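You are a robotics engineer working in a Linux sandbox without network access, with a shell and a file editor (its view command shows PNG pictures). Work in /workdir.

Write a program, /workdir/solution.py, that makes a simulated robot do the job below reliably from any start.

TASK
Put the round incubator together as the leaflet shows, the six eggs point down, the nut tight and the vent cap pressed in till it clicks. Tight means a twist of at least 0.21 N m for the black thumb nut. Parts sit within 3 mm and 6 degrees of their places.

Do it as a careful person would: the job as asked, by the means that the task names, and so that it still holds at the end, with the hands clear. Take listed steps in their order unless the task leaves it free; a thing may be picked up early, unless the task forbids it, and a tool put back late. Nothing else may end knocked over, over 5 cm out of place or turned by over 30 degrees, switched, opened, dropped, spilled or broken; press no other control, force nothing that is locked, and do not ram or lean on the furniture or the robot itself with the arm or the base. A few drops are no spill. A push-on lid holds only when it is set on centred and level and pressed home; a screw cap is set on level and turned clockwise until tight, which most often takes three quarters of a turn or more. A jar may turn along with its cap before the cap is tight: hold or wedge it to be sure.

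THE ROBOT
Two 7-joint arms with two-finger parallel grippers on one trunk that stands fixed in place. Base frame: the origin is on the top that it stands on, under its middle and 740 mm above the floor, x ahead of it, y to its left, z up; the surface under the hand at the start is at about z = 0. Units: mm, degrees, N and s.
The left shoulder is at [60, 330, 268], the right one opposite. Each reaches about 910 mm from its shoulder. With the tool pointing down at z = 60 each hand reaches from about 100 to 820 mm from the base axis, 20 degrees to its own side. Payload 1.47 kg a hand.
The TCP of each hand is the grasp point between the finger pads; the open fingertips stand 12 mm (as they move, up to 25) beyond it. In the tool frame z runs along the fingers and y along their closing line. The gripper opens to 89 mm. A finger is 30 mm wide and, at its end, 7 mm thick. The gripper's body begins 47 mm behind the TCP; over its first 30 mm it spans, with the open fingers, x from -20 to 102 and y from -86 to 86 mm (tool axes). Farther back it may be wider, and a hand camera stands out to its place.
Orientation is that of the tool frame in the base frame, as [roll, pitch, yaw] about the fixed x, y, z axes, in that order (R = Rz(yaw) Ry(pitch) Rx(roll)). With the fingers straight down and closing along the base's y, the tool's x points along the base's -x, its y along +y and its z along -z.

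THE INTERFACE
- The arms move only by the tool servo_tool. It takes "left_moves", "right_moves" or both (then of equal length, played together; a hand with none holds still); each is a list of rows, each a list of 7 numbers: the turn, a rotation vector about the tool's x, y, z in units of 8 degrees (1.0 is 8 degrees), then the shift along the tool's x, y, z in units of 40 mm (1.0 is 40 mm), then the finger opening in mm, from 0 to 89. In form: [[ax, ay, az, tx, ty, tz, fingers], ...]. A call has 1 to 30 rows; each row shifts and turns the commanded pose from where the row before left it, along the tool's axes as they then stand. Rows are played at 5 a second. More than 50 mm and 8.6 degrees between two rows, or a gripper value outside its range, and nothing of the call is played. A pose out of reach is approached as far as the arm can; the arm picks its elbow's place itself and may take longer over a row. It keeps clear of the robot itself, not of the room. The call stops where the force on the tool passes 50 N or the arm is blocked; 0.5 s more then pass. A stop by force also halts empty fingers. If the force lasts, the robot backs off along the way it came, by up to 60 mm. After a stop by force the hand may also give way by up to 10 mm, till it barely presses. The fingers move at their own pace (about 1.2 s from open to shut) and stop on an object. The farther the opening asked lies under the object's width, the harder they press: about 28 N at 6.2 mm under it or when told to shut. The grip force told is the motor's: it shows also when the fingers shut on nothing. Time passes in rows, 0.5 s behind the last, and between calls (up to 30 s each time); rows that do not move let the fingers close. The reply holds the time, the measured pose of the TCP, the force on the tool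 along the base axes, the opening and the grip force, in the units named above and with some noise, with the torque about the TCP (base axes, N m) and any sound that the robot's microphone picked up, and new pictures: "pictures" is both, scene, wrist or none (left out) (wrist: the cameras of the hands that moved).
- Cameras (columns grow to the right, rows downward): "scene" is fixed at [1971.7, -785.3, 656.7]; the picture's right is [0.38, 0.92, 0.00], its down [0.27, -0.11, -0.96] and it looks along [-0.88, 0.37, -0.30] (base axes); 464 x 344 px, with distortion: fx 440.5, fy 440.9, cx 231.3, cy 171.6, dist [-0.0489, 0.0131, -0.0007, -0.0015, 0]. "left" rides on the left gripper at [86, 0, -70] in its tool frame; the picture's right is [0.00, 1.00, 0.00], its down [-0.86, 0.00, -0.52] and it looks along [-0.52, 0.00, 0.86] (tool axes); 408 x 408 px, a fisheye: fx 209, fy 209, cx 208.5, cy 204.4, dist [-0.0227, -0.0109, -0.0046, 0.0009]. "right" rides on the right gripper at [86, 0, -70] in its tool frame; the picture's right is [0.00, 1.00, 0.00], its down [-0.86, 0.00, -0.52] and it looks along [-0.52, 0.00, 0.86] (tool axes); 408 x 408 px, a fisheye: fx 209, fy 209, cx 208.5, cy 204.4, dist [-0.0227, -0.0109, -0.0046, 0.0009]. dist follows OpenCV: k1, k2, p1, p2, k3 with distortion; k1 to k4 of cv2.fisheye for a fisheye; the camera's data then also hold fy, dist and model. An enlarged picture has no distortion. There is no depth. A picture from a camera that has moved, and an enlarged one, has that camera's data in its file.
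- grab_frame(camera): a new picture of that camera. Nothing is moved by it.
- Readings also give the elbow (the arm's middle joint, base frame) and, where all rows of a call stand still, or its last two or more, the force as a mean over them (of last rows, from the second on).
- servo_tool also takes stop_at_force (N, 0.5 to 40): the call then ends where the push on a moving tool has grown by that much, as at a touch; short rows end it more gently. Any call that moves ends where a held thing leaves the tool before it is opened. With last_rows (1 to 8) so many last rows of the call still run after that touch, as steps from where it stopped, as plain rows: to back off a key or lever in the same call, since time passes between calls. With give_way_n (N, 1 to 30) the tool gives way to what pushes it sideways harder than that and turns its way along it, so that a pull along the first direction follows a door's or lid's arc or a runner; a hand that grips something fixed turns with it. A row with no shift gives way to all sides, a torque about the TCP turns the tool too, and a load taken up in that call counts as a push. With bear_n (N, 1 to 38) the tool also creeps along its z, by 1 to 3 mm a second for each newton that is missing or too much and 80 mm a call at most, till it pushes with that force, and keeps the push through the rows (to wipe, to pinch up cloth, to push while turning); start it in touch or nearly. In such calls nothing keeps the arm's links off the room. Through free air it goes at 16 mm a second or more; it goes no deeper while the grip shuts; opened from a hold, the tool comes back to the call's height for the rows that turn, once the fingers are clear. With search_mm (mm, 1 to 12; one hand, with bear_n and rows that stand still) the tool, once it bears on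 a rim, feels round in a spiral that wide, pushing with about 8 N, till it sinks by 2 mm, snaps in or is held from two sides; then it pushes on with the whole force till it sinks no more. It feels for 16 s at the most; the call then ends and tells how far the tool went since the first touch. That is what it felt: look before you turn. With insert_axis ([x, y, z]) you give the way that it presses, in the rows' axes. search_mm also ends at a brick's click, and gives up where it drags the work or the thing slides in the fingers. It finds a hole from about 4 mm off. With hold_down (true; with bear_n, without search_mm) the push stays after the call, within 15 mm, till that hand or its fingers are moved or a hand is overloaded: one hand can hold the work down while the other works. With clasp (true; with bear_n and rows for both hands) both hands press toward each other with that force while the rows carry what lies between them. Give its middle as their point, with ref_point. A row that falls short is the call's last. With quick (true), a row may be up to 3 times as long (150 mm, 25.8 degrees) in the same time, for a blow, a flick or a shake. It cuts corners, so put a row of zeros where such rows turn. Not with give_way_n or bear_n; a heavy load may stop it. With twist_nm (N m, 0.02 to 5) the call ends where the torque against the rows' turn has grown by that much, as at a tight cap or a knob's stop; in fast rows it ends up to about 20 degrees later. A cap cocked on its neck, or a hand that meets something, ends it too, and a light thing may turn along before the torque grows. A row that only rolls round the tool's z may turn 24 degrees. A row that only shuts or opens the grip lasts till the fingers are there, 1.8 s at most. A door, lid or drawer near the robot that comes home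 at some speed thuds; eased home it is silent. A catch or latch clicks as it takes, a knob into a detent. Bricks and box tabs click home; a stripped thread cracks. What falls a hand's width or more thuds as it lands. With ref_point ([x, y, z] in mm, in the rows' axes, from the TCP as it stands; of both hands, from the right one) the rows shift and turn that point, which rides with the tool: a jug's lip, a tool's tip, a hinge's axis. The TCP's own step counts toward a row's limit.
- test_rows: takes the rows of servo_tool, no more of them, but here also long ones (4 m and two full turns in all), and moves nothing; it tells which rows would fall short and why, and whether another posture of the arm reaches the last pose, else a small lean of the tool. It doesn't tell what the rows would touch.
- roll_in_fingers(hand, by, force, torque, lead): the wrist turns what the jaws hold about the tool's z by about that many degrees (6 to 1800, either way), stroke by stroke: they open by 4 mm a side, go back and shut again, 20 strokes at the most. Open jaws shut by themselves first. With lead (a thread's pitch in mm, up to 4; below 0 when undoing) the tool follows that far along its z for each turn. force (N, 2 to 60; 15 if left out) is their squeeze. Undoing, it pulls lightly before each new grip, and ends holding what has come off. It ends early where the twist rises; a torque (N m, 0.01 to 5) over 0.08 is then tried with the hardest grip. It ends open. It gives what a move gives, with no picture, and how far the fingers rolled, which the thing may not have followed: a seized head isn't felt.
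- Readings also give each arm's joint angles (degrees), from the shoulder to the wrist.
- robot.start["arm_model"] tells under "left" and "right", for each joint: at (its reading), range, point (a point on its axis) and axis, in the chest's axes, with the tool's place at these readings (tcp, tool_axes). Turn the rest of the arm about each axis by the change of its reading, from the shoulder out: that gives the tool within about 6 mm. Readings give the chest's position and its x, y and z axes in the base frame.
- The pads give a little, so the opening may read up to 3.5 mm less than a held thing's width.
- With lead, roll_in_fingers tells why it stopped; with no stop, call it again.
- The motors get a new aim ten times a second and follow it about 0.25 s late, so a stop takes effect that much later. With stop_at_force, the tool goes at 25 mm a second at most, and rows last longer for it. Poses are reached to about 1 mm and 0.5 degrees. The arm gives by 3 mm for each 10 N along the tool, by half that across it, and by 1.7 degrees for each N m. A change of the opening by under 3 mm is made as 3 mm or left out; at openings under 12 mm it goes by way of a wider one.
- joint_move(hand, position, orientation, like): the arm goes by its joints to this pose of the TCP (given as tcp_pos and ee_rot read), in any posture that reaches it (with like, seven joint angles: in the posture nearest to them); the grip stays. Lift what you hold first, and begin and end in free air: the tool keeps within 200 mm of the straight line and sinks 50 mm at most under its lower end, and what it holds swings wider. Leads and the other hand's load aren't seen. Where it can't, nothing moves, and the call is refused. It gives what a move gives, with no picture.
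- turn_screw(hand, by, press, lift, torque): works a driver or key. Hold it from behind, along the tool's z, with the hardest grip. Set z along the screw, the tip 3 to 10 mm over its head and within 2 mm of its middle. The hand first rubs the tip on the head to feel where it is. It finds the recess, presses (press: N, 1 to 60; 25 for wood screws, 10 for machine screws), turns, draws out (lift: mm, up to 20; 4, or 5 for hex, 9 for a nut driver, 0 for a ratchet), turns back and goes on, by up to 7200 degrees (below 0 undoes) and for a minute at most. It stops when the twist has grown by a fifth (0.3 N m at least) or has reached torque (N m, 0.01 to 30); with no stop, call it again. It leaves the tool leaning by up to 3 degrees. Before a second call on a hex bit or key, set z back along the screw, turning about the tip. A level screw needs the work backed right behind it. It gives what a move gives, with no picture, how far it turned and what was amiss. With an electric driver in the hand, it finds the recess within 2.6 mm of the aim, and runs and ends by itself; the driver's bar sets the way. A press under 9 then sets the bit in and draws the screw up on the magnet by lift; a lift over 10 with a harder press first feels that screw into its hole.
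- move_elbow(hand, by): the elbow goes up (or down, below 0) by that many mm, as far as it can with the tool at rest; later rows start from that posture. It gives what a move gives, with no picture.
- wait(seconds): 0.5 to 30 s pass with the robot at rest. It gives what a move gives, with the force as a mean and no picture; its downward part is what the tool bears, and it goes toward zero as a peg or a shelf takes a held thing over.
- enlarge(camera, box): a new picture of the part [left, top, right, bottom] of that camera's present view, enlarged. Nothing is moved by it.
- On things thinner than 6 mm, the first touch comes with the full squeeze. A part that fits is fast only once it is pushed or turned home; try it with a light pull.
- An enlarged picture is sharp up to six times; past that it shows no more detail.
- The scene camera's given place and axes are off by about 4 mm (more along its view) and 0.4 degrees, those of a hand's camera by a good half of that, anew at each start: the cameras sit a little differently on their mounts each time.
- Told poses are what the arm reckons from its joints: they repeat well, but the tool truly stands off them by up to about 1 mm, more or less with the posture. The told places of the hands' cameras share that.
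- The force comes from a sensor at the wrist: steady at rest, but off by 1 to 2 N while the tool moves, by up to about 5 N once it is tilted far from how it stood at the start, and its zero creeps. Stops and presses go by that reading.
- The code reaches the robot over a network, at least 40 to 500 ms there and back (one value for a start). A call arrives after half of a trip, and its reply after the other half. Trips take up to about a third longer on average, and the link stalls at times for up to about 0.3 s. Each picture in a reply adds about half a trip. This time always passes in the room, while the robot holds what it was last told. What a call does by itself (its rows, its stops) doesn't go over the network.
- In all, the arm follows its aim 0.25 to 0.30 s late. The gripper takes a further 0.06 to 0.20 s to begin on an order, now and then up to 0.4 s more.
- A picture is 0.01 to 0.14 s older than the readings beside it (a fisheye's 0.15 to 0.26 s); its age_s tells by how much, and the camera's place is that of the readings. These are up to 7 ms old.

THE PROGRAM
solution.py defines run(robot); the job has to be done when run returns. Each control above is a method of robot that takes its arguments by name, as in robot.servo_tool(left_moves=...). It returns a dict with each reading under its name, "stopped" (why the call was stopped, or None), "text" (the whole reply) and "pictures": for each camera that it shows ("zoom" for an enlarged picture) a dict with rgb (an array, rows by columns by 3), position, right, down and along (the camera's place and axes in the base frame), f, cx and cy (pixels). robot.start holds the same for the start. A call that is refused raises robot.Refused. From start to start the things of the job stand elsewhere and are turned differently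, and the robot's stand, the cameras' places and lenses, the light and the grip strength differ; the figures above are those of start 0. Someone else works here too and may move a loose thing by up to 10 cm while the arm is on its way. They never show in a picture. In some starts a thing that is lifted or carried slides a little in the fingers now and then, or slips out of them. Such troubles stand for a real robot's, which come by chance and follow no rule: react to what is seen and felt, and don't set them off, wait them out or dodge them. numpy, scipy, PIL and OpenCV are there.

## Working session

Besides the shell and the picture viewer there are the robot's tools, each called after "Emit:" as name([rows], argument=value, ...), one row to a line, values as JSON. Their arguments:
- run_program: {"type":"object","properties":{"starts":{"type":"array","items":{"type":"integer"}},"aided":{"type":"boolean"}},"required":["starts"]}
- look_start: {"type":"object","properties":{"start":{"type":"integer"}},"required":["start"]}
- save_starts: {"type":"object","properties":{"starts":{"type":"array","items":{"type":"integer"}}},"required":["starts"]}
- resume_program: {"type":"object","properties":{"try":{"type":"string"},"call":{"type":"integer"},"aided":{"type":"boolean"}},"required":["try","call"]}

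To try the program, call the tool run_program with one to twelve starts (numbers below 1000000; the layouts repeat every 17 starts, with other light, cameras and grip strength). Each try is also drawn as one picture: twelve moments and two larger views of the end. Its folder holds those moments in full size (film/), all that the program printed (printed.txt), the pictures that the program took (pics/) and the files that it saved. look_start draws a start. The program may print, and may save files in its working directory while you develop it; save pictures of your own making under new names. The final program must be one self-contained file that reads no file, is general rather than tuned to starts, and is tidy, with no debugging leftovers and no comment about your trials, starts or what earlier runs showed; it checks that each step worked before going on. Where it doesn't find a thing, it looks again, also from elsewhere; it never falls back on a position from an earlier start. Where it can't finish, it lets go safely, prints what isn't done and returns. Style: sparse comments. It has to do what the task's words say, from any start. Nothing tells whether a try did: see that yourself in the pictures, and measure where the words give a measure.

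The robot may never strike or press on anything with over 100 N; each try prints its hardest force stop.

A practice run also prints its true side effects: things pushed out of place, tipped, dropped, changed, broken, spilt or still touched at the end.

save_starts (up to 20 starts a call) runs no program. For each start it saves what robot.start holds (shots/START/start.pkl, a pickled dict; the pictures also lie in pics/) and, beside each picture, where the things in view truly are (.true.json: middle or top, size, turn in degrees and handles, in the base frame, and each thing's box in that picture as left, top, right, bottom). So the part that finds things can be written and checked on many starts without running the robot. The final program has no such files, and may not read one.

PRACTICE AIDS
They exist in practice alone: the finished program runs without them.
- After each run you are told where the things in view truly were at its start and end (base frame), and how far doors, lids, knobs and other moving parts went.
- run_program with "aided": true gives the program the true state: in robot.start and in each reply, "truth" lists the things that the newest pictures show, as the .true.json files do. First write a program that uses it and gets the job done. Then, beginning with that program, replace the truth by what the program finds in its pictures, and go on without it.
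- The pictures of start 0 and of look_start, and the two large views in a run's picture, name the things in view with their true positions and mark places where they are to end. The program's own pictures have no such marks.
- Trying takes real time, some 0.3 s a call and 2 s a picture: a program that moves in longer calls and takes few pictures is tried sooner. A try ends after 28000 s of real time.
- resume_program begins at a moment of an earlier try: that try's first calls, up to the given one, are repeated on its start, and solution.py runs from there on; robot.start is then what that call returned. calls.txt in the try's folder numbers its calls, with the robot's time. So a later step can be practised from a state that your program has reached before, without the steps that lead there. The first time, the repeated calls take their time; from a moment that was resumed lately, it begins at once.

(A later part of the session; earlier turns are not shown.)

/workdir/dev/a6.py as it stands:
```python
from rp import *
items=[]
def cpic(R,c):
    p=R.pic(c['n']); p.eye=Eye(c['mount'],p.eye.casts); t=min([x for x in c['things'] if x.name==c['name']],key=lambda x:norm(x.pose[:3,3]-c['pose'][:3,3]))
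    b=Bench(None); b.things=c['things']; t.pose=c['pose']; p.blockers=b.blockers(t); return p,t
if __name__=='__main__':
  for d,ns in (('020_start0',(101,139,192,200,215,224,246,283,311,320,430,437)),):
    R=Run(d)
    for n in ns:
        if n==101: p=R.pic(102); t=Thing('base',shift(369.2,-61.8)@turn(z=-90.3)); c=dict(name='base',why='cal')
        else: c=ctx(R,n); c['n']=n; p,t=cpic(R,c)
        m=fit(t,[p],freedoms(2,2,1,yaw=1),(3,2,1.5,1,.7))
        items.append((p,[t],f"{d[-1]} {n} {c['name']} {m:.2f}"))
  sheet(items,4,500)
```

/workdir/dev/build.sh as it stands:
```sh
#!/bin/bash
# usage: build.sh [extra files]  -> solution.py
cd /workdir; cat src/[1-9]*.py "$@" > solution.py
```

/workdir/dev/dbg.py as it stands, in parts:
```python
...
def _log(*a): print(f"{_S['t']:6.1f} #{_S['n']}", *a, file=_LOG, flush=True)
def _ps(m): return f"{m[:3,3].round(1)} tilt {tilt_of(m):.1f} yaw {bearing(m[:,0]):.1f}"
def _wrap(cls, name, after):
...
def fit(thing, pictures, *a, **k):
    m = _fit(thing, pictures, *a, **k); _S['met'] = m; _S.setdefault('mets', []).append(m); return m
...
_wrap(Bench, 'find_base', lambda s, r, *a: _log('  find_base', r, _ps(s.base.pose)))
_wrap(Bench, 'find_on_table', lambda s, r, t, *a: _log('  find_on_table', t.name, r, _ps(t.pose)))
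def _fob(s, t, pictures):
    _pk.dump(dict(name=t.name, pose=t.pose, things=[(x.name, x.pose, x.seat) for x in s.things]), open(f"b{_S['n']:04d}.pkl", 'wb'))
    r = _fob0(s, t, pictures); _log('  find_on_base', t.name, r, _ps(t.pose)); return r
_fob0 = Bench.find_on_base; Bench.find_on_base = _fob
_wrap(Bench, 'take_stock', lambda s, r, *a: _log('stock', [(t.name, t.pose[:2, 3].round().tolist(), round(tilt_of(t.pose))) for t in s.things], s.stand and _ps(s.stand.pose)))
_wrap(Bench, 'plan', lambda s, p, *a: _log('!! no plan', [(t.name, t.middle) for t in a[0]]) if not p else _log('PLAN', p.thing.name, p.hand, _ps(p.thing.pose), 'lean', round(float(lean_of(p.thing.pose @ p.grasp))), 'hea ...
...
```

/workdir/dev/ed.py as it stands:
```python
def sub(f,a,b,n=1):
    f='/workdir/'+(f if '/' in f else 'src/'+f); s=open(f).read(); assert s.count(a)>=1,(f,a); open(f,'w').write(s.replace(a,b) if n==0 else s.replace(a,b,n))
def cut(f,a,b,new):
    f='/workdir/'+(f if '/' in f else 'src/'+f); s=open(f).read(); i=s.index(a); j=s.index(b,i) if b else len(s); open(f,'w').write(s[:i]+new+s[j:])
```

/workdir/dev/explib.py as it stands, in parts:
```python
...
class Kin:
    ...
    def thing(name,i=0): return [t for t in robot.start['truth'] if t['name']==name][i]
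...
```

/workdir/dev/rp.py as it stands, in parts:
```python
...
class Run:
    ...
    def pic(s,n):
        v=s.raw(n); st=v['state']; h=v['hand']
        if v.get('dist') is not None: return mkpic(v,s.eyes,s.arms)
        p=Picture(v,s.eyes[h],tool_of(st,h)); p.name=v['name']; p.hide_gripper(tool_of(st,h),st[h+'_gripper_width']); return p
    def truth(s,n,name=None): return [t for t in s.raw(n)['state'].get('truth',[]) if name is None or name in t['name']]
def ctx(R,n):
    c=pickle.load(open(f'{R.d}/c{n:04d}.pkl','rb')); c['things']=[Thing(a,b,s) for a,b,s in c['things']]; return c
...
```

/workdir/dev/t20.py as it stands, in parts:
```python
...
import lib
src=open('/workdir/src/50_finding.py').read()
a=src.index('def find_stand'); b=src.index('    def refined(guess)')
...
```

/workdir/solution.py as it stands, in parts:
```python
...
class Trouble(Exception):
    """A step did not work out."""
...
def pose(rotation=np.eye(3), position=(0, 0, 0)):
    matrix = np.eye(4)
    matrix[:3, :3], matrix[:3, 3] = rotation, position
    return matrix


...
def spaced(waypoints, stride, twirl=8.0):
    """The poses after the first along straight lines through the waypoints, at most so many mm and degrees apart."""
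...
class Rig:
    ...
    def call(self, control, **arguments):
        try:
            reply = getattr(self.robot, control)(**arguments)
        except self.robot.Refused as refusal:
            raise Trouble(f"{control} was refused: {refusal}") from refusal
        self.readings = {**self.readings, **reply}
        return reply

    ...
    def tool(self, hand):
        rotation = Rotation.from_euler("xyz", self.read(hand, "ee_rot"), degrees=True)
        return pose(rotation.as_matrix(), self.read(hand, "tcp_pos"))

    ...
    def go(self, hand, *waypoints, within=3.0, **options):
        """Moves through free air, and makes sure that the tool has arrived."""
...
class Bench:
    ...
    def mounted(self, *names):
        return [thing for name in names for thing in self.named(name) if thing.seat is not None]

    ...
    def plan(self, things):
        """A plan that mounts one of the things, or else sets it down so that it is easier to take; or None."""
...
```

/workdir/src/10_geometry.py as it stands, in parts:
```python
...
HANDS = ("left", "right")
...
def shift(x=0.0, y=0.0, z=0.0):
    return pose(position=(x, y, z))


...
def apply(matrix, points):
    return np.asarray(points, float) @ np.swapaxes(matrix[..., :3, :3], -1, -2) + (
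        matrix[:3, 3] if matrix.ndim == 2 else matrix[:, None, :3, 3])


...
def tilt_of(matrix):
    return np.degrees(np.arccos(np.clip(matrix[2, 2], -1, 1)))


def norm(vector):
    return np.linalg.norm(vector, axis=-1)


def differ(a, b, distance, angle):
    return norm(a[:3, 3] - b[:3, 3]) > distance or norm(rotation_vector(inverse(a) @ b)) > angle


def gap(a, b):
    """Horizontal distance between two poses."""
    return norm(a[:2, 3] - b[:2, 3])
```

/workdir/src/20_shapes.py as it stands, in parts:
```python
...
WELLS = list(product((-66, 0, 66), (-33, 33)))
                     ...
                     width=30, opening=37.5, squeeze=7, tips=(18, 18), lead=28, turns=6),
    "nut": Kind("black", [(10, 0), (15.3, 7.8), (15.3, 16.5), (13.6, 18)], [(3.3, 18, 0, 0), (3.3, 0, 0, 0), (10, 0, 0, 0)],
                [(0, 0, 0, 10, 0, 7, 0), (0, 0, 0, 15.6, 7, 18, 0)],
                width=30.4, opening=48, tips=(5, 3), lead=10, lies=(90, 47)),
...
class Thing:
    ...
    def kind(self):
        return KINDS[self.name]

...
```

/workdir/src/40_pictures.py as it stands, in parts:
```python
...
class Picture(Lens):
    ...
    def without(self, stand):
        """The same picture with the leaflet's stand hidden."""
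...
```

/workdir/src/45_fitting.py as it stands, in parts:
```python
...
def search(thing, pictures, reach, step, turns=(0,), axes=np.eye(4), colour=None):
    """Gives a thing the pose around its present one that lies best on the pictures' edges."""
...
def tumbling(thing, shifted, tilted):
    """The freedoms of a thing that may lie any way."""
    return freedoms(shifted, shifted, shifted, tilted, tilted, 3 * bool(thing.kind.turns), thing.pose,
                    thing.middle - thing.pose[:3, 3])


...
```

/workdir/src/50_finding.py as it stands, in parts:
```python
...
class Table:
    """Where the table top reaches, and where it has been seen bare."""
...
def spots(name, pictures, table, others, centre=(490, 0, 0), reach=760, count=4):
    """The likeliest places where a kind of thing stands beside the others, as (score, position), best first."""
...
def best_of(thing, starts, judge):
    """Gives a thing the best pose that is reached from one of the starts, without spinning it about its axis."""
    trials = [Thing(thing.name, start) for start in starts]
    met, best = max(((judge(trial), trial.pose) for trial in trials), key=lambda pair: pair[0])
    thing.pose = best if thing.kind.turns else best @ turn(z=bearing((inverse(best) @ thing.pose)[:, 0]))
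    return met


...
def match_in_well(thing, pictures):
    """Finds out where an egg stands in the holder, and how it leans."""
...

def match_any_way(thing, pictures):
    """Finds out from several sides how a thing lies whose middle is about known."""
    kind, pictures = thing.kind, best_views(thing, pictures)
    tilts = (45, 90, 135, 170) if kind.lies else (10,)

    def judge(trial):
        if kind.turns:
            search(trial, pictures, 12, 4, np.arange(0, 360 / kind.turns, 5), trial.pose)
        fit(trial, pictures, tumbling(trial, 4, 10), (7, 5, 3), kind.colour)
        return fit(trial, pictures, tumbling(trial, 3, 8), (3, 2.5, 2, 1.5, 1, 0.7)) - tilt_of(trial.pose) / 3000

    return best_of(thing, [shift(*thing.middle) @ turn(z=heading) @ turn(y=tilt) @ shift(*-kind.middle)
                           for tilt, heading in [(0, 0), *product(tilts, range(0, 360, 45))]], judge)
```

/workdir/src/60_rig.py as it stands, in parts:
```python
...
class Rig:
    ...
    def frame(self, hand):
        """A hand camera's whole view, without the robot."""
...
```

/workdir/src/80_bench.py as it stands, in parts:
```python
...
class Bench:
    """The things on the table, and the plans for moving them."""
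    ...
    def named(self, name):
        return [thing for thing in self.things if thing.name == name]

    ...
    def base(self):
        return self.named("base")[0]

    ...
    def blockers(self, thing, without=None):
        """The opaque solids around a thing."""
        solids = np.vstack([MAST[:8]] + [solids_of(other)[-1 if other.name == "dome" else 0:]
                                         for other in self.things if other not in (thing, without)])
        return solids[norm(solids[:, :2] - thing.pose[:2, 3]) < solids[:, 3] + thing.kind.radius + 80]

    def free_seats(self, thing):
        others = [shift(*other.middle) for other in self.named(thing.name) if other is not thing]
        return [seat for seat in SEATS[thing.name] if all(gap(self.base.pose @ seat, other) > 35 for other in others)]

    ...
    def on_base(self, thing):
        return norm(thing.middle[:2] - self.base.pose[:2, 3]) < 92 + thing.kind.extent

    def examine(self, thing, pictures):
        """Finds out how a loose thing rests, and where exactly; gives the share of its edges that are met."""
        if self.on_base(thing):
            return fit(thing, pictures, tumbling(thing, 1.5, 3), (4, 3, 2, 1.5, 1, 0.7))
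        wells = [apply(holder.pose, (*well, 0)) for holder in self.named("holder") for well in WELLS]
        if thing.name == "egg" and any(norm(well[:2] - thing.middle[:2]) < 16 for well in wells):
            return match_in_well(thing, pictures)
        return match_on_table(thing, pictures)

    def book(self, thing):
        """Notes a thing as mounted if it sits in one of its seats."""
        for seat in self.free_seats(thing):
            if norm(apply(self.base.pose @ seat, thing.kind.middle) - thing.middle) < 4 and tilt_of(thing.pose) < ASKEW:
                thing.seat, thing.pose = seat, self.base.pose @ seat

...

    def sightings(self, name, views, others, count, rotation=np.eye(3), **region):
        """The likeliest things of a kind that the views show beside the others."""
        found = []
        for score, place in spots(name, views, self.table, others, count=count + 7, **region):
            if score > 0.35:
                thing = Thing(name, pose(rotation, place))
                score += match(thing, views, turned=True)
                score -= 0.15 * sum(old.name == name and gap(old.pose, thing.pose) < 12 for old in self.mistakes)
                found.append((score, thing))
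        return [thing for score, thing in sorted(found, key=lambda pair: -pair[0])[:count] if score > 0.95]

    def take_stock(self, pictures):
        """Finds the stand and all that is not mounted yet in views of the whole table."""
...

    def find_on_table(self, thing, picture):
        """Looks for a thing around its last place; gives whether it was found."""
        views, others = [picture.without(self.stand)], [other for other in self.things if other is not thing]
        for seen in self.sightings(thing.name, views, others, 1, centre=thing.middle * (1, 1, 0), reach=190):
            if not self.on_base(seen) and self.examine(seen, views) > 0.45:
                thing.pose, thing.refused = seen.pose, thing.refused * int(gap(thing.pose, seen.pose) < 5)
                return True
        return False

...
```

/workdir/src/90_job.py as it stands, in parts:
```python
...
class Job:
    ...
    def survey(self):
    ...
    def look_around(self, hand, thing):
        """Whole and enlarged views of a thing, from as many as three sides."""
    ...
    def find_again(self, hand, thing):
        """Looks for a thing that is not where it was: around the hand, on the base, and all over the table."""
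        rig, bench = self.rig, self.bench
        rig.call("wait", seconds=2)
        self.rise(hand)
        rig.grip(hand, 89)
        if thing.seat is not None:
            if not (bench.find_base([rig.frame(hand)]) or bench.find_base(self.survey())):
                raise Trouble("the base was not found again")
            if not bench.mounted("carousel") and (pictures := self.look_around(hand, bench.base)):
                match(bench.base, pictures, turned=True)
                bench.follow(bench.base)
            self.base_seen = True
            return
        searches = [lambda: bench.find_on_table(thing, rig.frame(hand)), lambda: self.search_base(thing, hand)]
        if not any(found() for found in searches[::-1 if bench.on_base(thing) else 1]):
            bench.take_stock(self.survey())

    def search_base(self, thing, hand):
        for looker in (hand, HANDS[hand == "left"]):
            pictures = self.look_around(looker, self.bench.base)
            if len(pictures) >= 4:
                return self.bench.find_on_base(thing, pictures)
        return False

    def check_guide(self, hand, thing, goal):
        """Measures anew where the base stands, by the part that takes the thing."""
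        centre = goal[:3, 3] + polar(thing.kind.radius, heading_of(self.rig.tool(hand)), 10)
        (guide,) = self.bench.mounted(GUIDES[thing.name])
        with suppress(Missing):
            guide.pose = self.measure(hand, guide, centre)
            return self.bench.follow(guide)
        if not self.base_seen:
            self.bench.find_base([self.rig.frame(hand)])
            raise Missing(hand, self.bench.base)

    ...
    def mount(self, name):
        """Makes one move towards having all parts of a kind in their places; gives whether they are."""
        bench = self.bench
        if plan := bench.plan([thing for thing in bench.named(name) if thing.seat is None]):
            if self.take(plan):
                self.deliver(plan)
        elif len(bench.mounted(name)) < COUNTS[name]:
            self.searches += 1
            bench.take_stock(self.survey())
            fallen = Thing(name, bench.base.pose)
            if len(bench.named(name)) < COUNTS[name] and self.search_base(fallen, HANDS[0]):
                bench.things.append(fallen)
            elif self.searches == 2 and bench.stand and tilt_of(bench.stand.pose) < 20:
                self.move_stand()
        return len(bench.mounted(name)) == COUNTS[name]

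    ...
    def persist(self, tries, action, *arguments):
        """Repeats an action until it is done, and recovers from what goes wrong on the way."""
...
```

View /tmp/a.png

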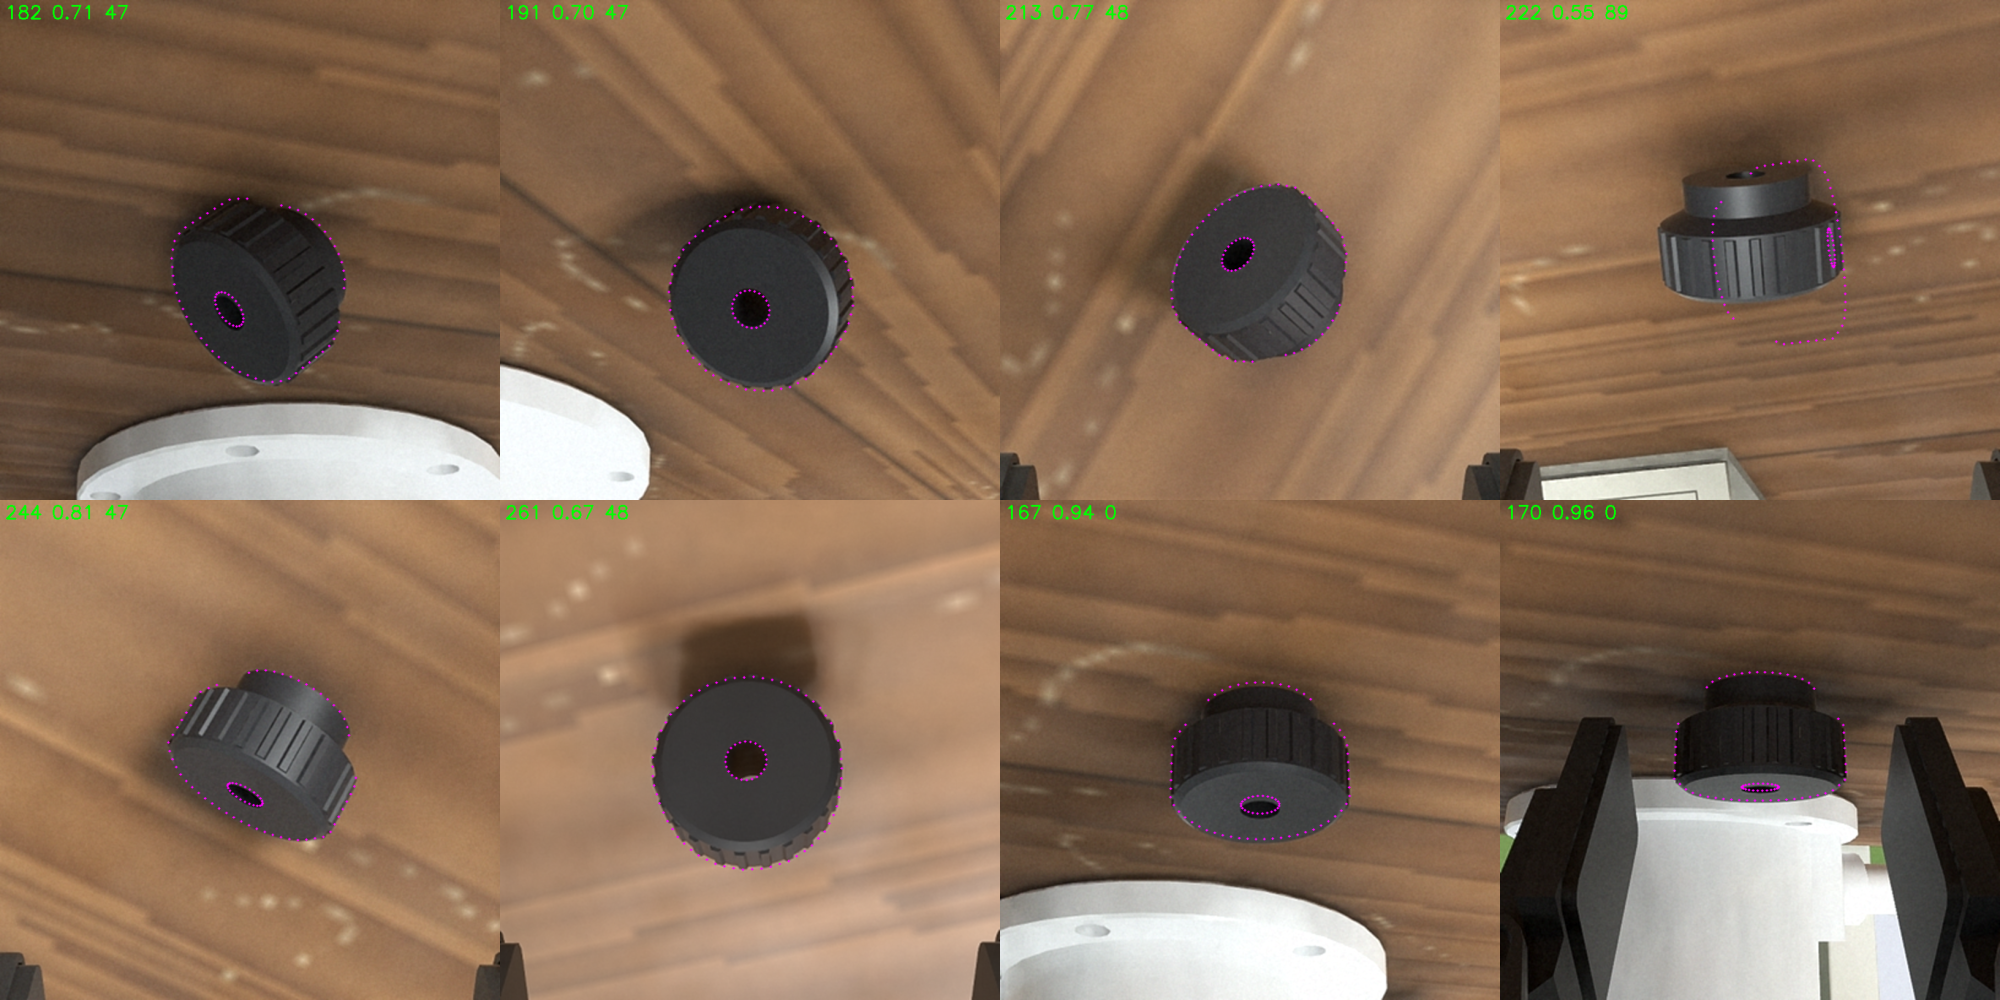

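```bash
cd /workdir; python - <<'EOF'
import sys; sys.path.insert(0,'dev')
from ed import *
sub('20_shapes.py','''[(10, 0), (15.3, 7.8), (15.3, 16.5), (13.6, 18)], [(3.3, 18, 0, 0), (3.3, 0, 0, 0), (10, 0, 0, 0)],
                [(0, 0, 0, 10, 0, 7, 0), (0, 0, 0, 15.6, 7, 18, 0)],''','''[(10.4, 0), (15.3, 7.8), (15.3, 16.5), (13.6, 18)],
                [(3.3, 18, 0, 0), (3.3, 0, 0, 0), (10.4, 0, 0, 0)], [(0, 0, 0, 10.4, 0, 7, 0), (0, 0, 0, 15.6, 7, 18, 0)],''')
sub('50_finding.py','''    tilts = (45, 90, 135, 170) if kind.lies else (10,)''','''    tilts = (45, 90, 135, 170) if kind.lies else (12, 28)''')
cut('80_bench.py','    def examine(self','    def book(self','''    def in_well(self, thing):
        wells = [apply(holder.pose, (*well, 30)) for holder in self.named("holder") for well in WELLS]
        return thing.name == "egg" and thing.stance == "upright" and any(norm(well - thing.middle) < 16 for well in wells)

    def examine(self, thing, pictures):
        """Finds out how a loose thing rests, and where exactly; gives the share of its edges that are met."""
        if self.in_well(thing):
            return match_in_well(thing, pictures)
        return (match_propped if thing.propped else match_on_table)(thing, pictures)

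''')
sub('50_finding.py','''def match_any_way(''','''def match_propped(thing, pictures):
    """Finds out where exactly a thing is that rests on others."""
    def judge(trial):
        return fit(trial, pictures, tumbling(trial, 1.5, 3), (4, 3, 2, 1.5, 1, 0.7))

    shifted = copy(thing)
    search(shifted, pictures, 6, 1.5)
    return best_of(thing, [thing.pose, shifted.pose], judge)


def match_any_way(''')
sub('80_bench.py','''    def sightings(self, name, views, others, count, rotation=np.eye(3), **region):''','''    def sightings(self, name, views, others, count, rotation=np.eye(3), least=0.95, **region):''')
sub('80_bench.py','''[:count] if score > 0.95]''','''[:count] if score > least]''')
cut('80_bench.py','    def find_on_table(self',None,'''    def glimpse(self, thing, picture):
        """Moves a thing to the likeliest place near its last one that a single view shows; gives whether there is one."""
        views, others = [picture.without(self.stand)], [other for other in self.things if other is not thing]
        for seen in self.sightings(thing.name, views, others, 1, least=0.6, centre=thing.middle * (1, 1, 0), reach=190):
            self.examine(seen, views)
            thing.pose = seen.pose
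            return True
        return False

    def find_near(self, thing, pictures, centre, reach):
        """Looks in views from several sides for a thing that may lie any way, also on others; gives whether it is there."""
        wide = [picture for picture in pictures if picture.wide]
        others = [other for other in self.things
                  if other is not thing and (other.name == thing.name or not self.on_base(other))]
        score, place = max((spots(thing.name, wide, self.table, others, (*centre[:2], level), reach, 1)[0]
                            for level in range(0, 140, 6)), key=lambda spot: spot[0])
        seen, resting = Thing(thing.name, shift(*place)), Thing(thing.name, shift(*place[:2]))
        for picture in pictures:
            picture.blockers = self.blockers(seen, thing)
        starts = [seen.pose] + [start for seat in self.free_seats(thing) if gap(start := self.base.pose @ seat, seen.pose) < 12]
        met = best_of(seen, starts, lambda trial: match_any_way(trial, pictures))
        if place[2] < 20 and not self.on_base(resting) and (plain := self.examine(resting, pictures)) > met - 0.1:
            met, seen = plain, resting
        if score < 0.35 or met < 0.45:
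            return False
        thing.pose = seen.pose
        self.book(thing)
        return True
''')
cut('90_job.py','''        searches = [lambda: bench.find_on_table''','''    def check_guide''','''        last = thing.pose
        leads = [lambda: bench.glimpse(thing, rig.frame(hand)), lambda: self.inspect(hand, thing, bench.base)]
        leads = [] if bench.in_well(thing) else leads[::-1 if bench.on_base(thing) else 1]
        if not any(lead() and (thing.seat is not None or self.inspect(hand, thing, thing)) for lead in leads):
            bench.take_stock(self.survey())
        elif differ(last, thing.pose, 5, 10):
            thing.refused = []

    def inspect(self, hand, thing, place):
        """Looks from several sides for a thing on the base or at its own place; gives whether it may be there."""
        for looker in (hand, HANDS[hand == "left"]):
            pictures = self.look_around(looker, place)
            if len(pictures) >= 4:
                self.side_views[thing] = pictures[1::2] * (place is thing)
                return self.bench.find_near(thing, pictures, place.middle, 60 if place is thing else 135 + thing.kind.extent)
        return place is thing

''')
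sub('90_job.py','''self.search_base(fallen, HANDS[0])''','''self.inspect(HANDS[0], fallen, bench.base)''')
sub('dev/dbg.py','''_wrap(Bench, 'find_on_table', lambda s, r, t, *a: _log('  find_on_table', t.name, r, _ps(t.pose)))''','''_wrap(Bench, 'glimpse', lambda s, r, t, *a: _log('  glimpse', t.name, r, _ps(t.pose)))''')
cut('dev/dbg.py','def _fob(s','_wrap(Bench, \'take_stock\'','''def _fob(s, t, pictures, centre, reach):
    _pk.dump(dict(name=t.name, pose=t.pose, centre=centre, reach=reach, views=len(pictures), things=[(x.name, x.pose, x.seat) for x in s.things]), open(f"b{_S['n']:04d}.pkl", 'wb'))
    r = _fob0(s, t, pictures, centre, reach); _log('  find_near', t.name, reach, r, _ps(t.pose), 'propped' * bool(t.propped)); return r
_fob0 = Bench.find_near; Bench.find_near = _fob
''')
EOF
sed -n '/def find_again/,/def check_guide/p' src/90_job.py
```

```text
    def find_again(self, hand, thing):
        """Looks for a thing that is not where it was: around the hand, on the base, and all over the table."""
        rig, bench = self.rig, self.bench
        rig.call("wait", seconds=2)
        self.rise(hand)
        rig.grip(hand, 89)
        if thing.seat is not None:
            if not (bench.find_base([rig.frame(hand)]) or bench.find_base(self.survey())):
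                raise Trouble("the base was not found again")
            if not bench.mounted("carousel") and (pictures := self.look_around(hand, bench.base)):
                match(bench.base, pictures, turned=True)
                bench.follow(bench.base)
            self.base_seen = True
            return
        last = thing.pose
        leads = [lambda: bench.glimpse(thing, rig.frame(hand)), lambda: self.inspect(hand, thing, bench.base)]
        leads = [] if bench.in_well(thing) else leads[::-1 if bench.on_base(thing) else 1]
        if not any(lead() and (thing.seat is not None or self.inspect(hand, thing, thing)) for lead in leads):
            bench.take_stock(self.survey())
        elif differ(last, thing.pose, 5, 10):
            thing.refused = []

    def inspect(self, hand, thing, place):
        """Looks from several sides for a thing on the base or at its own place; gives whether it may be there."""
        for looker in (hand, HANDS[hand == "left"]):
            pictures = self.look_around(looker, place)
            if len(pictures) >= 4:
                self.side_views[thing] = pictures[1::2] * (place is thing)
                return self.bench.find_near(thing, pictures, place.middle, 60 if place is thing else 135 + thing.kind.extent)
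        return place is thing

    def check_guide(self, hand, thing, goal):
```

```bash
cd /workdir; python - <<'EOF'
import sys; sys.path.insert(0,'dev')
from ed import *
sub('90_job.py','''        last = thing.pose
''','''        last = thing.middle
''')
sub('90_job.py','''        elif differ(last, thing.pose, 5, 10):''','''        elif norm(thing.middle - last) > 5:''')
EOF
cat > dev/drop.py <<'EOF'


# ---- practice-only: lets go of parts on the way, to try the recovery
_left = dict(DROPS); _rng = np.random.default_rng()
_deliver = Job.deliver
def _dropping(s, plan):
    rig, hand, thing = s.rig, plan.hand, plan.thing
    if _left.get(thing.name, 0) > 0 and plan.entry and plan.final:
        _left[thing.name] -= 1
        path = spaced([rig.tool(hand), *plan.path], 30)
        way = np.cumsum([norm(b[:3, 3] - a[:3, 3]) for a, b in zip([rig.tool(hand)] + path, path)])
        near = np.array([norm(p[:2, 3] - s.bench.base.pose[:2, 3]) < 125 + thing.kind.extent for p in path])
        weights = np.diff(way, prepend=0) * (1 + 2 * near); k = int(_rng.choice(len(path), p=weights / weights.sum()))
        if k > 20: rig.go(hand, *path[:k - 10], stride=31); path, k = path[k - 10:], 10
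        rows = rig.rows(hand, path[:k + 3]); rows += [[0.0] * 6 + rows[-1][6:]] * 3
        for row in rows[k:]: row[6] = float(thing.kind.width + 8)
        _log('DROP', thing.name, 'at', apply(path[k] @ s.held, thing.kind.middle), 'base', s.bench.base.pose[:2, 3])
        rig.call('servo_tool', **{f'{hand}_moves': rows})
        rig.opening[hand] = thing.kind.width + 8
        raise Trouble(f'dropped the {thing.name} on purpose')
    return _deliver(s, plan)
Job.deliver = _dropping
def _assemble(s):
    out = []
    for step in [(3, s.get_bearings), (4, s.free_parts), (30, s.mount, 'pot'), (15, s.mount, 'carousel'), (20, s.mount, 'nut'), (6, s.tighten, 'nut')] + [(50, s.mount, 'egg')] * EGGS + [(15, s.mount, 'dome'), (20, s.mount, 'cap')]:
        if not s.persist(*step):
            out.append(f'{step[1].__name__} {step[2:]}'); _log('!!!! FAILED', out[-1]); s.searches = 0
            if step[2:] not in (('pot',), ('nut',)): break
    return out
_tighten = Job.tighten
Job.tighten = lambda s, n: bool(s.bench.mounted(n)) and _tighten(s, n) if EGGS else True
Job.assemble = _assemble
EOF
echo "
DROPS = dict(pot=3, carousel=2, nut=3, dome=2, cap=3); EGGS = 0" > dev/dropcfg.py
dev/build.sh dev/dbg.py dev/dropcfg.py dev/drop.py; python -c "
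import solution"; cd dev; time python t8.py 0 3 12 2>&1 | tail -5
```

```text
0: potL0 potR0 potL-12(10s) carR0(6s) nutR0 eggR0 eggR0 eggR0 eggR0 eggR0 eggR24 domL0(3s) capR-42>[ 200. -200.] capR-24  32
3: potL0 potL12 potL45>[680. 180.] potL0 carL12(4s) nutR24 eggR0 eggL0 eggL0 eggL-12 eggL-24 eggL12(2s) domR0(4s) capR0  24
12: potL12 potL53>[660. 160.] potL0 potL60>[680. 180.] potL0 carR12(5s) nutL0 eggL0 eggR0 eggR0 eggL0 eggL0 eggL-24>[320. 300.] eggL0 domR0(4s) capR24  23
real	1m33.480s
user	1m21.090s
sys	0m12.545s
```

```bash
cd /workdir/dev; cat > a19.py <<'EOF'
from a6 import *
import time
def bench_at(R,n):
    c=ctx(R,max(int(f[-8:-4]) for f in glob.glob(R.d+'/c[0-9]*.pkl') if int(f[-8:-4])<=n))
    b=Bench(None); b.things=c['things']; b.table=Table([R.pic(k) for k in R.nums[:12]]); b.stand=c['stand'] is not None and Thing('stand',c['stand']) or None
    return b
if __name__=='__main__':
  items=[]
  for d,name,n,cen,reach in (('062_start195','nut',236,(203,105),60),('062_start195','nut',279,(203,105),60),('062_start195','nut',300,(203,85),60),('062_start197','dome',451,(495,49),230),('062_start197','dome',474,(495,49),230),('062_start197','dome',533,(495,49),230)):
    R=Run(d); b=bench_at(R,n); ns=[k for k in R.nums if k<=n][-6:]; P=[R.pic(k) for k in ns]
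    t=b.named(name)[0]; t0=time.time(); r=b.find_near(t,P,cen,reach)
    print(d,n,ns,r,t.middle,t.pose[:3,3],round(tilt_of(t.pose),1),t.propped,[(x['centre'],x['tilt']) for x in R.truth(n,name)],round(time.time()-t0,1))
EOF
python a19.py
```

```text
062_start195 236 [225, 226, 231, 232, 235, 236] True [199.34  96.28  13.35] [198.2   89.82   7.2 ] 46.9 False [([200.0, 95.0, 13.0], 47)] 7.6
062_start195 279 [266, 267, 272, 273, 278, 279] True [198.65  94.23  12.63] [197.49  87.75   6.5 ] 47.0 False [([200.0, 95.0, 13.0], 47)] 7.4
062_start195 300 [291, 292, 295, 296, 299, 300] True [198.93  96.63  12.22] [197.75  90.21   6.02] 46.5 False [([200.0, 95.0, 13.0], 47)] 7.3
062_start197 451 [438, 439, 444, 445, 450, 451] True [346.84 -79.11 109.51] [366.56 -61.1   28.82] 18.3 True [([357.0, -69.0, 76.0], 19)] 2.8
062_start197 474 [465, 466, 469, 470, 473, 474] True [347.27 -78.49 107.47] [367.4  -55.54  28.14] 21.1 True [([357.0, -69.0, 76.0], 19)] 2.6
062_start197 533 [524, 525, 528, 529, 532, 533] True [347.43 -78.51 107.51] [368.41 -59.69  27.32] 19.4 True [([357.0, -69.0, 76.0], 19)] 2.2
```

Emit:
run_program(starts=[308,309,310,319], aided=true)

```text
start 308: the program ran to its end; ended at 2123 s after 1202 calls; force stops 0; side effects: none; picture: runs/063_start308/film.png
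truly, at the start (base frame, mm): round incubator base middle [480.0, 53.0, 46.0], turned -180.0 degrees; water pot middle [502.0, 239.0, 13.0], turned 1.0 degrees; water pot middle [718.0, 87.0, 13.0], turned -44.0 degrees; water pot middle [815.0, 228.0, 13.0], turned 125.0 degrees; egg carousel middle [765.0, -65.0, 17.0], turned 95.0 degrees; hatching egg middle [372.0, 294.0, 27.0], turned 133.0 degrees; hatching egg middle [258.0, 60.0, 31.0], turned -180.0 degrees; hatching egg middle [256.0, 223.0, 27.0], turned 22.0 degrees; hatching egg middle [520.0, -99.0, 27.0], turned -21.0 degrees; hatching egg middle [84.0, 177.0, 27.0], turned 172.0 degrees; hatching egg middle [259.0, 290.0, 27.0], turned -88.0 degrees; clear dome middle [260.0, -90.0, 48.0], turned -180.0 degrees; black thumb nut middle [644.0, 101.0, 9.0], turned -101.0 degrees; vent cap middle [843.0, 138.0, 13.0], turned -120.0 degrees; hatching egg holder middle [257.0, 93.0, 13.0], turned -180.0 degrees; leaflet middle [426.0, -307.0, 133.0], turned -178.0 degrees
truly, at the end (base frame, mm): 
the pot is not where it was expected
dropped the pot on purpose
dropped the pot on purpose
dropped the pot on purpose
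dropped the carousel on purpose
the carousel is not where it was expected
dropped the carousel on purpose
the base is not where it was expected
dropped the nut on purpose
dropped the dome on purpose
dropped the dome on purpose
dropped the cap on purpose
dropped the cap on purpose
dropped the cap on purpose
the cap did not go in
Not done: new ('nut',)

start 309: the program ran to its end; ended at 2739 s after 1769 calls; force stops 0; side effects: none; picture: runs/063_start309/film.png
truly, at the start (base frame, mm): round incubator base middle [430.0, 53.0, 46.0], turned -180.0 degrees; water pot middle [610.0, 189.0, 13.0], turned 73.0 degrees; water pot middle [825.0, 29.0, 13.0], turned -91.0 degrees; water pot middle [756.0, 196.0, 13.0], turned -143.0 degrees; egg carousel middle [649.0, 7.0, 17.0], turned -176.0 degrees; hatching egg middle [318.0, 234.0, 27.0], turned 72.0 degrees; hatching egg middle [415.0, 215.0, 27.0], turned 39.0 degrees; hatching egg middle [226.0, 311.0, 27.0], turned -21.0 degrees; hatching egg middle [367.0, -99.0, 27.0], turned -168.0 degrees; hatching egg middle [247.0, 216.0, 27.0], turned 28.0 degrees; hatching egg middle [50.0, 98.0, 27.0], turned -168.0 degrees; clear dome middle [210.0, -90.0, 48.0], turned -180.0 degrees; black thumb nut middle [786.0, -62.0, 9.0], turned 159.0 degrees; vent cap middle [469.0, -155.0, 13.0], turned 9.0 degrees; leaflet middle [404.0, -305.0, 133.0], turned -178.0 degrees; hatching egg holder middle [195.0, 100.0, 13.0], turned -180.0 degrees
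truly, at the end (base frame, mm): round incubator base middle [430.0, 53.0, 46.0], turned -180.0 degrees; egg carousel middle [430.0, 45.0, 59.0], turned 180.0 degrees; hatching egg middle [318.0, 234.0, 27.0], turned 72.0 degrees; hatching egg middle [415.0, 215.0, 27.0], turned 39.0 degrees; hatching egg middle [226.0, 311.0, 27.0], turned -21.0 degrees; hatching egg middle [385.0, -73.0, 20.0], turned 162.0 degrees; hatching egg middle [247.0, 216.0, 27.0], turned 28.0 degrees; hatching egg middle [50.0, 98.0, 27.0], turned -168.0 degrees; clear dome middle [430.0, 46.0, 96.0], turned 148.0 degrees; black thumb nut middle [494.0, 7.0, 61.0], turned -111.0 degrees; leaflet middle [445.0, -302.0, 133.0], turned -178.0 degrees
dropped the pot on purpose
dropped the pot on purpose
dropped the pot on purpose
dropped the carousel on purpose
the carousel is not where it was expected
the carousel is not where it was expected
the carousel is not where it was expected
dropped the carousel on purpose
dropped the nut on purpose
dropped the nut on purpose
dropped the dome on purpose
dropped the dome on purpose
the dome did not go in
the dome did not go in
the dome did not go in
the dome did not go in
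the right hand did not get through: stopped in row 7 (right hand): the held thing left the tool; the commanded pose is now the measured one
dropped the cap on purpose
the cap is not where it was expected
the cap is not where it was expected
dropped the cap on purpose
dropped the cap on purpose
Not done: new ('nut',); new ('cap',)

start 310: the program ran to its end; ended at 2198 s after 1380 calls; force stops 0; side effects: none; picture: runs/063_start310/film.png
truly, at the start (base frame, mm): round incubator base middle [430.0, 53.0, 46.0], turned -180.0 degrees; water pot middle [456.0, 252.0, 13.0], turned 32.0 degrees; water pot middle [797.0, 97.0, 13.0], turned -179.0 degrees; water pot middle [871.0, 164.0, 13.0], turned -24.0 degrees; egg carousel middle [657.0, -79.0, 17.0], turned 175.0 degrees; hatching egg middle [429.0, -134.0, 27.0], turned 58.0 degrees; hatching egg middle [215.0, 322.0, 27.0], turned 36.0 degrees; hatching egg middle [129.0, 67.0, 31.0], turned 180.0 degrees; hatching egg middle [378.0, 215.0, 27.0], turned -148.0 degrees; hatching egg middle [356.0, 300.0, 27.0], turned 61.0 degrees; hatching egg middle [55.0, 91.0, 27.0], turned -169.0 degrees; clear dome middle [210.0, -98.0, 48.0], turned -174.0 degrees; black thumb nut middle [659.0, 75.0, 9.0], turned -3.0 degrees; vent cap middle [598.0, 79.0, 13.0], turned -73.0 degrees; hatching egg holder middle [195.0, 100.0, 13.0], turned 180.0 degrees; leaflet middle [430.0, -319.0, 133.0], turned -180.0 degrees
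truly, at the end (base frame, mm): round incubator base middle [430.0, 53.0, 46.0], turned -180.0 degrees; egg carousel middle [430.0, 45.0, 59.0], turned -174.0 degrees; hatching egg middle [429.0, -134.0, 27.0], turned 58.0 degrees; hatching egg middle [215.0, 322.0, 27.0], turned 36.0 degrees; hatching egg middle [129.0, 67.0, 31.0], turned 180.0 degrees; hatching egg middle [378.0, 215.0, 27.0], turned -148.0 degrees; hatching egg middle [356.0, 300.0, 27.0], turned 61.0 degrees; hatching egg middle [55.0, 91.0, 27.0], turned -169.0 degrees; clear dome middle [431.0, 45.0, 96.0], turned -171.0 degrees; black thumb nut middle [622.0, 240.0, 9.0], turned -120.0 degrees; vent cap middle [107.0, -244.0, 20.0], turned 74.0 degrees; leaflet middle [451.0, -338.0, 133.0], turned -180.0 degrees
dropped the pot on purpose
dropped the pot on purpose
dropped the pot on purpose
dropped the carousel on purpose
dropped the carousel on purpose
dropped the nut on purpose
dropped the dome on purpose
dropped the dome on purpose
dropped the cap on purpose
dropped the cap on purpose
the cap is not where it was expected
the right arm cannot go the planned way
the cap is not where it was expected
the cap is not where it was expected
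Not done: new ('nut',); new ('cap',)

start 319: the program ran to its end; ended at 1547 s after 831 calls; force stops 0; side effects: none; picture: runs/063_start319/film.png
truly, at the start (base frame, mm): round incubator base middle [488.0, 37.0, 46.0], turned -178.0 degrees; water pot middle [590.0, -132.0, 13.0], turned 56.0 degrees; water pot middle [725.0, 252.0, 13.0], turned 106.0 degrees; water pot middle [864.0, -9.0, 13.0], turned 85.0 degrees; egg carousel middle [730.0, 61.0, 17.0], turned -172.0 degrees; hatching egg middle [589.0, 260.0, 27.0], turned 60.0 degrees; hatching egg middle [258.0, 73.0, 31.0], turned -178.0 degrees; hatching egg middle [110.0, 105.0, 27.0], turned 54.0 degrees; hatching egg middle [304.0, 232.0, 27.0], turned 57.0 degrees; hatching egg middle [432.0, 262.0, 27.0], turned 56.0 degrees; hatching egg middle [274.0, 321.0, 27.0], turned 1.0 degrees; clear dome middle [257.0, -82.0, 48.0], turned 176.0 degrees; black thumb nut middle [745.0, -102.0, 9.0], turned 85.0 degrees; vent cap middle [859.0, 219.0, 13.0], turned -20.0 degrees; leaflet middle [505.0, -313.0, 133.0], turned 179.0 degrees; hatching egg holder middle [257.0, 106.0, 13.0], turned -178.0 degrees
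truly, at the end (base frame, mm): round incubator base middle [488.0, 37.0, 46.0], turned -178.0 degrees; water pot middle [405.0, -70.0, 21.0], turned 55.0 degrees; water pot middle [444.0, 2.0, 27.0], turned 105.0 degrees; egg carousel middle [512.0, 23.0, 96.0], turned -170.0 degrees; hatching egg middle [589.0, 260.0, 27.0], turned 60.0 degrees; hatching egg middle [258.0, 73.0, 31.0], turned -178.0 degrees; hatching egg middle [110.0, 105.0, 27.0], turned 54.0 degrees; hatching egg middle [304.0, 232.0, 27.0], turned 57.0 degrees; hatching egg middle [432.0, 262.0, 27.0], turned 56.0 degrees; hatching egg middle [274.0, 321.0, 27.0], turned 1.0 degrees; clear dome middle [257.0, -82.0, 48.0], turned 176.0 degrees; black thumb nut middle [745.0, -102.0, 9.0], turned 85.0 degrees; vent cap middle [859.0, 219.0, 13.0], turned -20.0 degrees; leaflet middle [565.0, -329.0, 133.0], turned 179.0 degrees
dropped the pot on purpose
dropped the pot on purpose
dropped the pot on purpose
dropped the carousel on purpose
Not done: new ('pot',); new ('carousel',)
```

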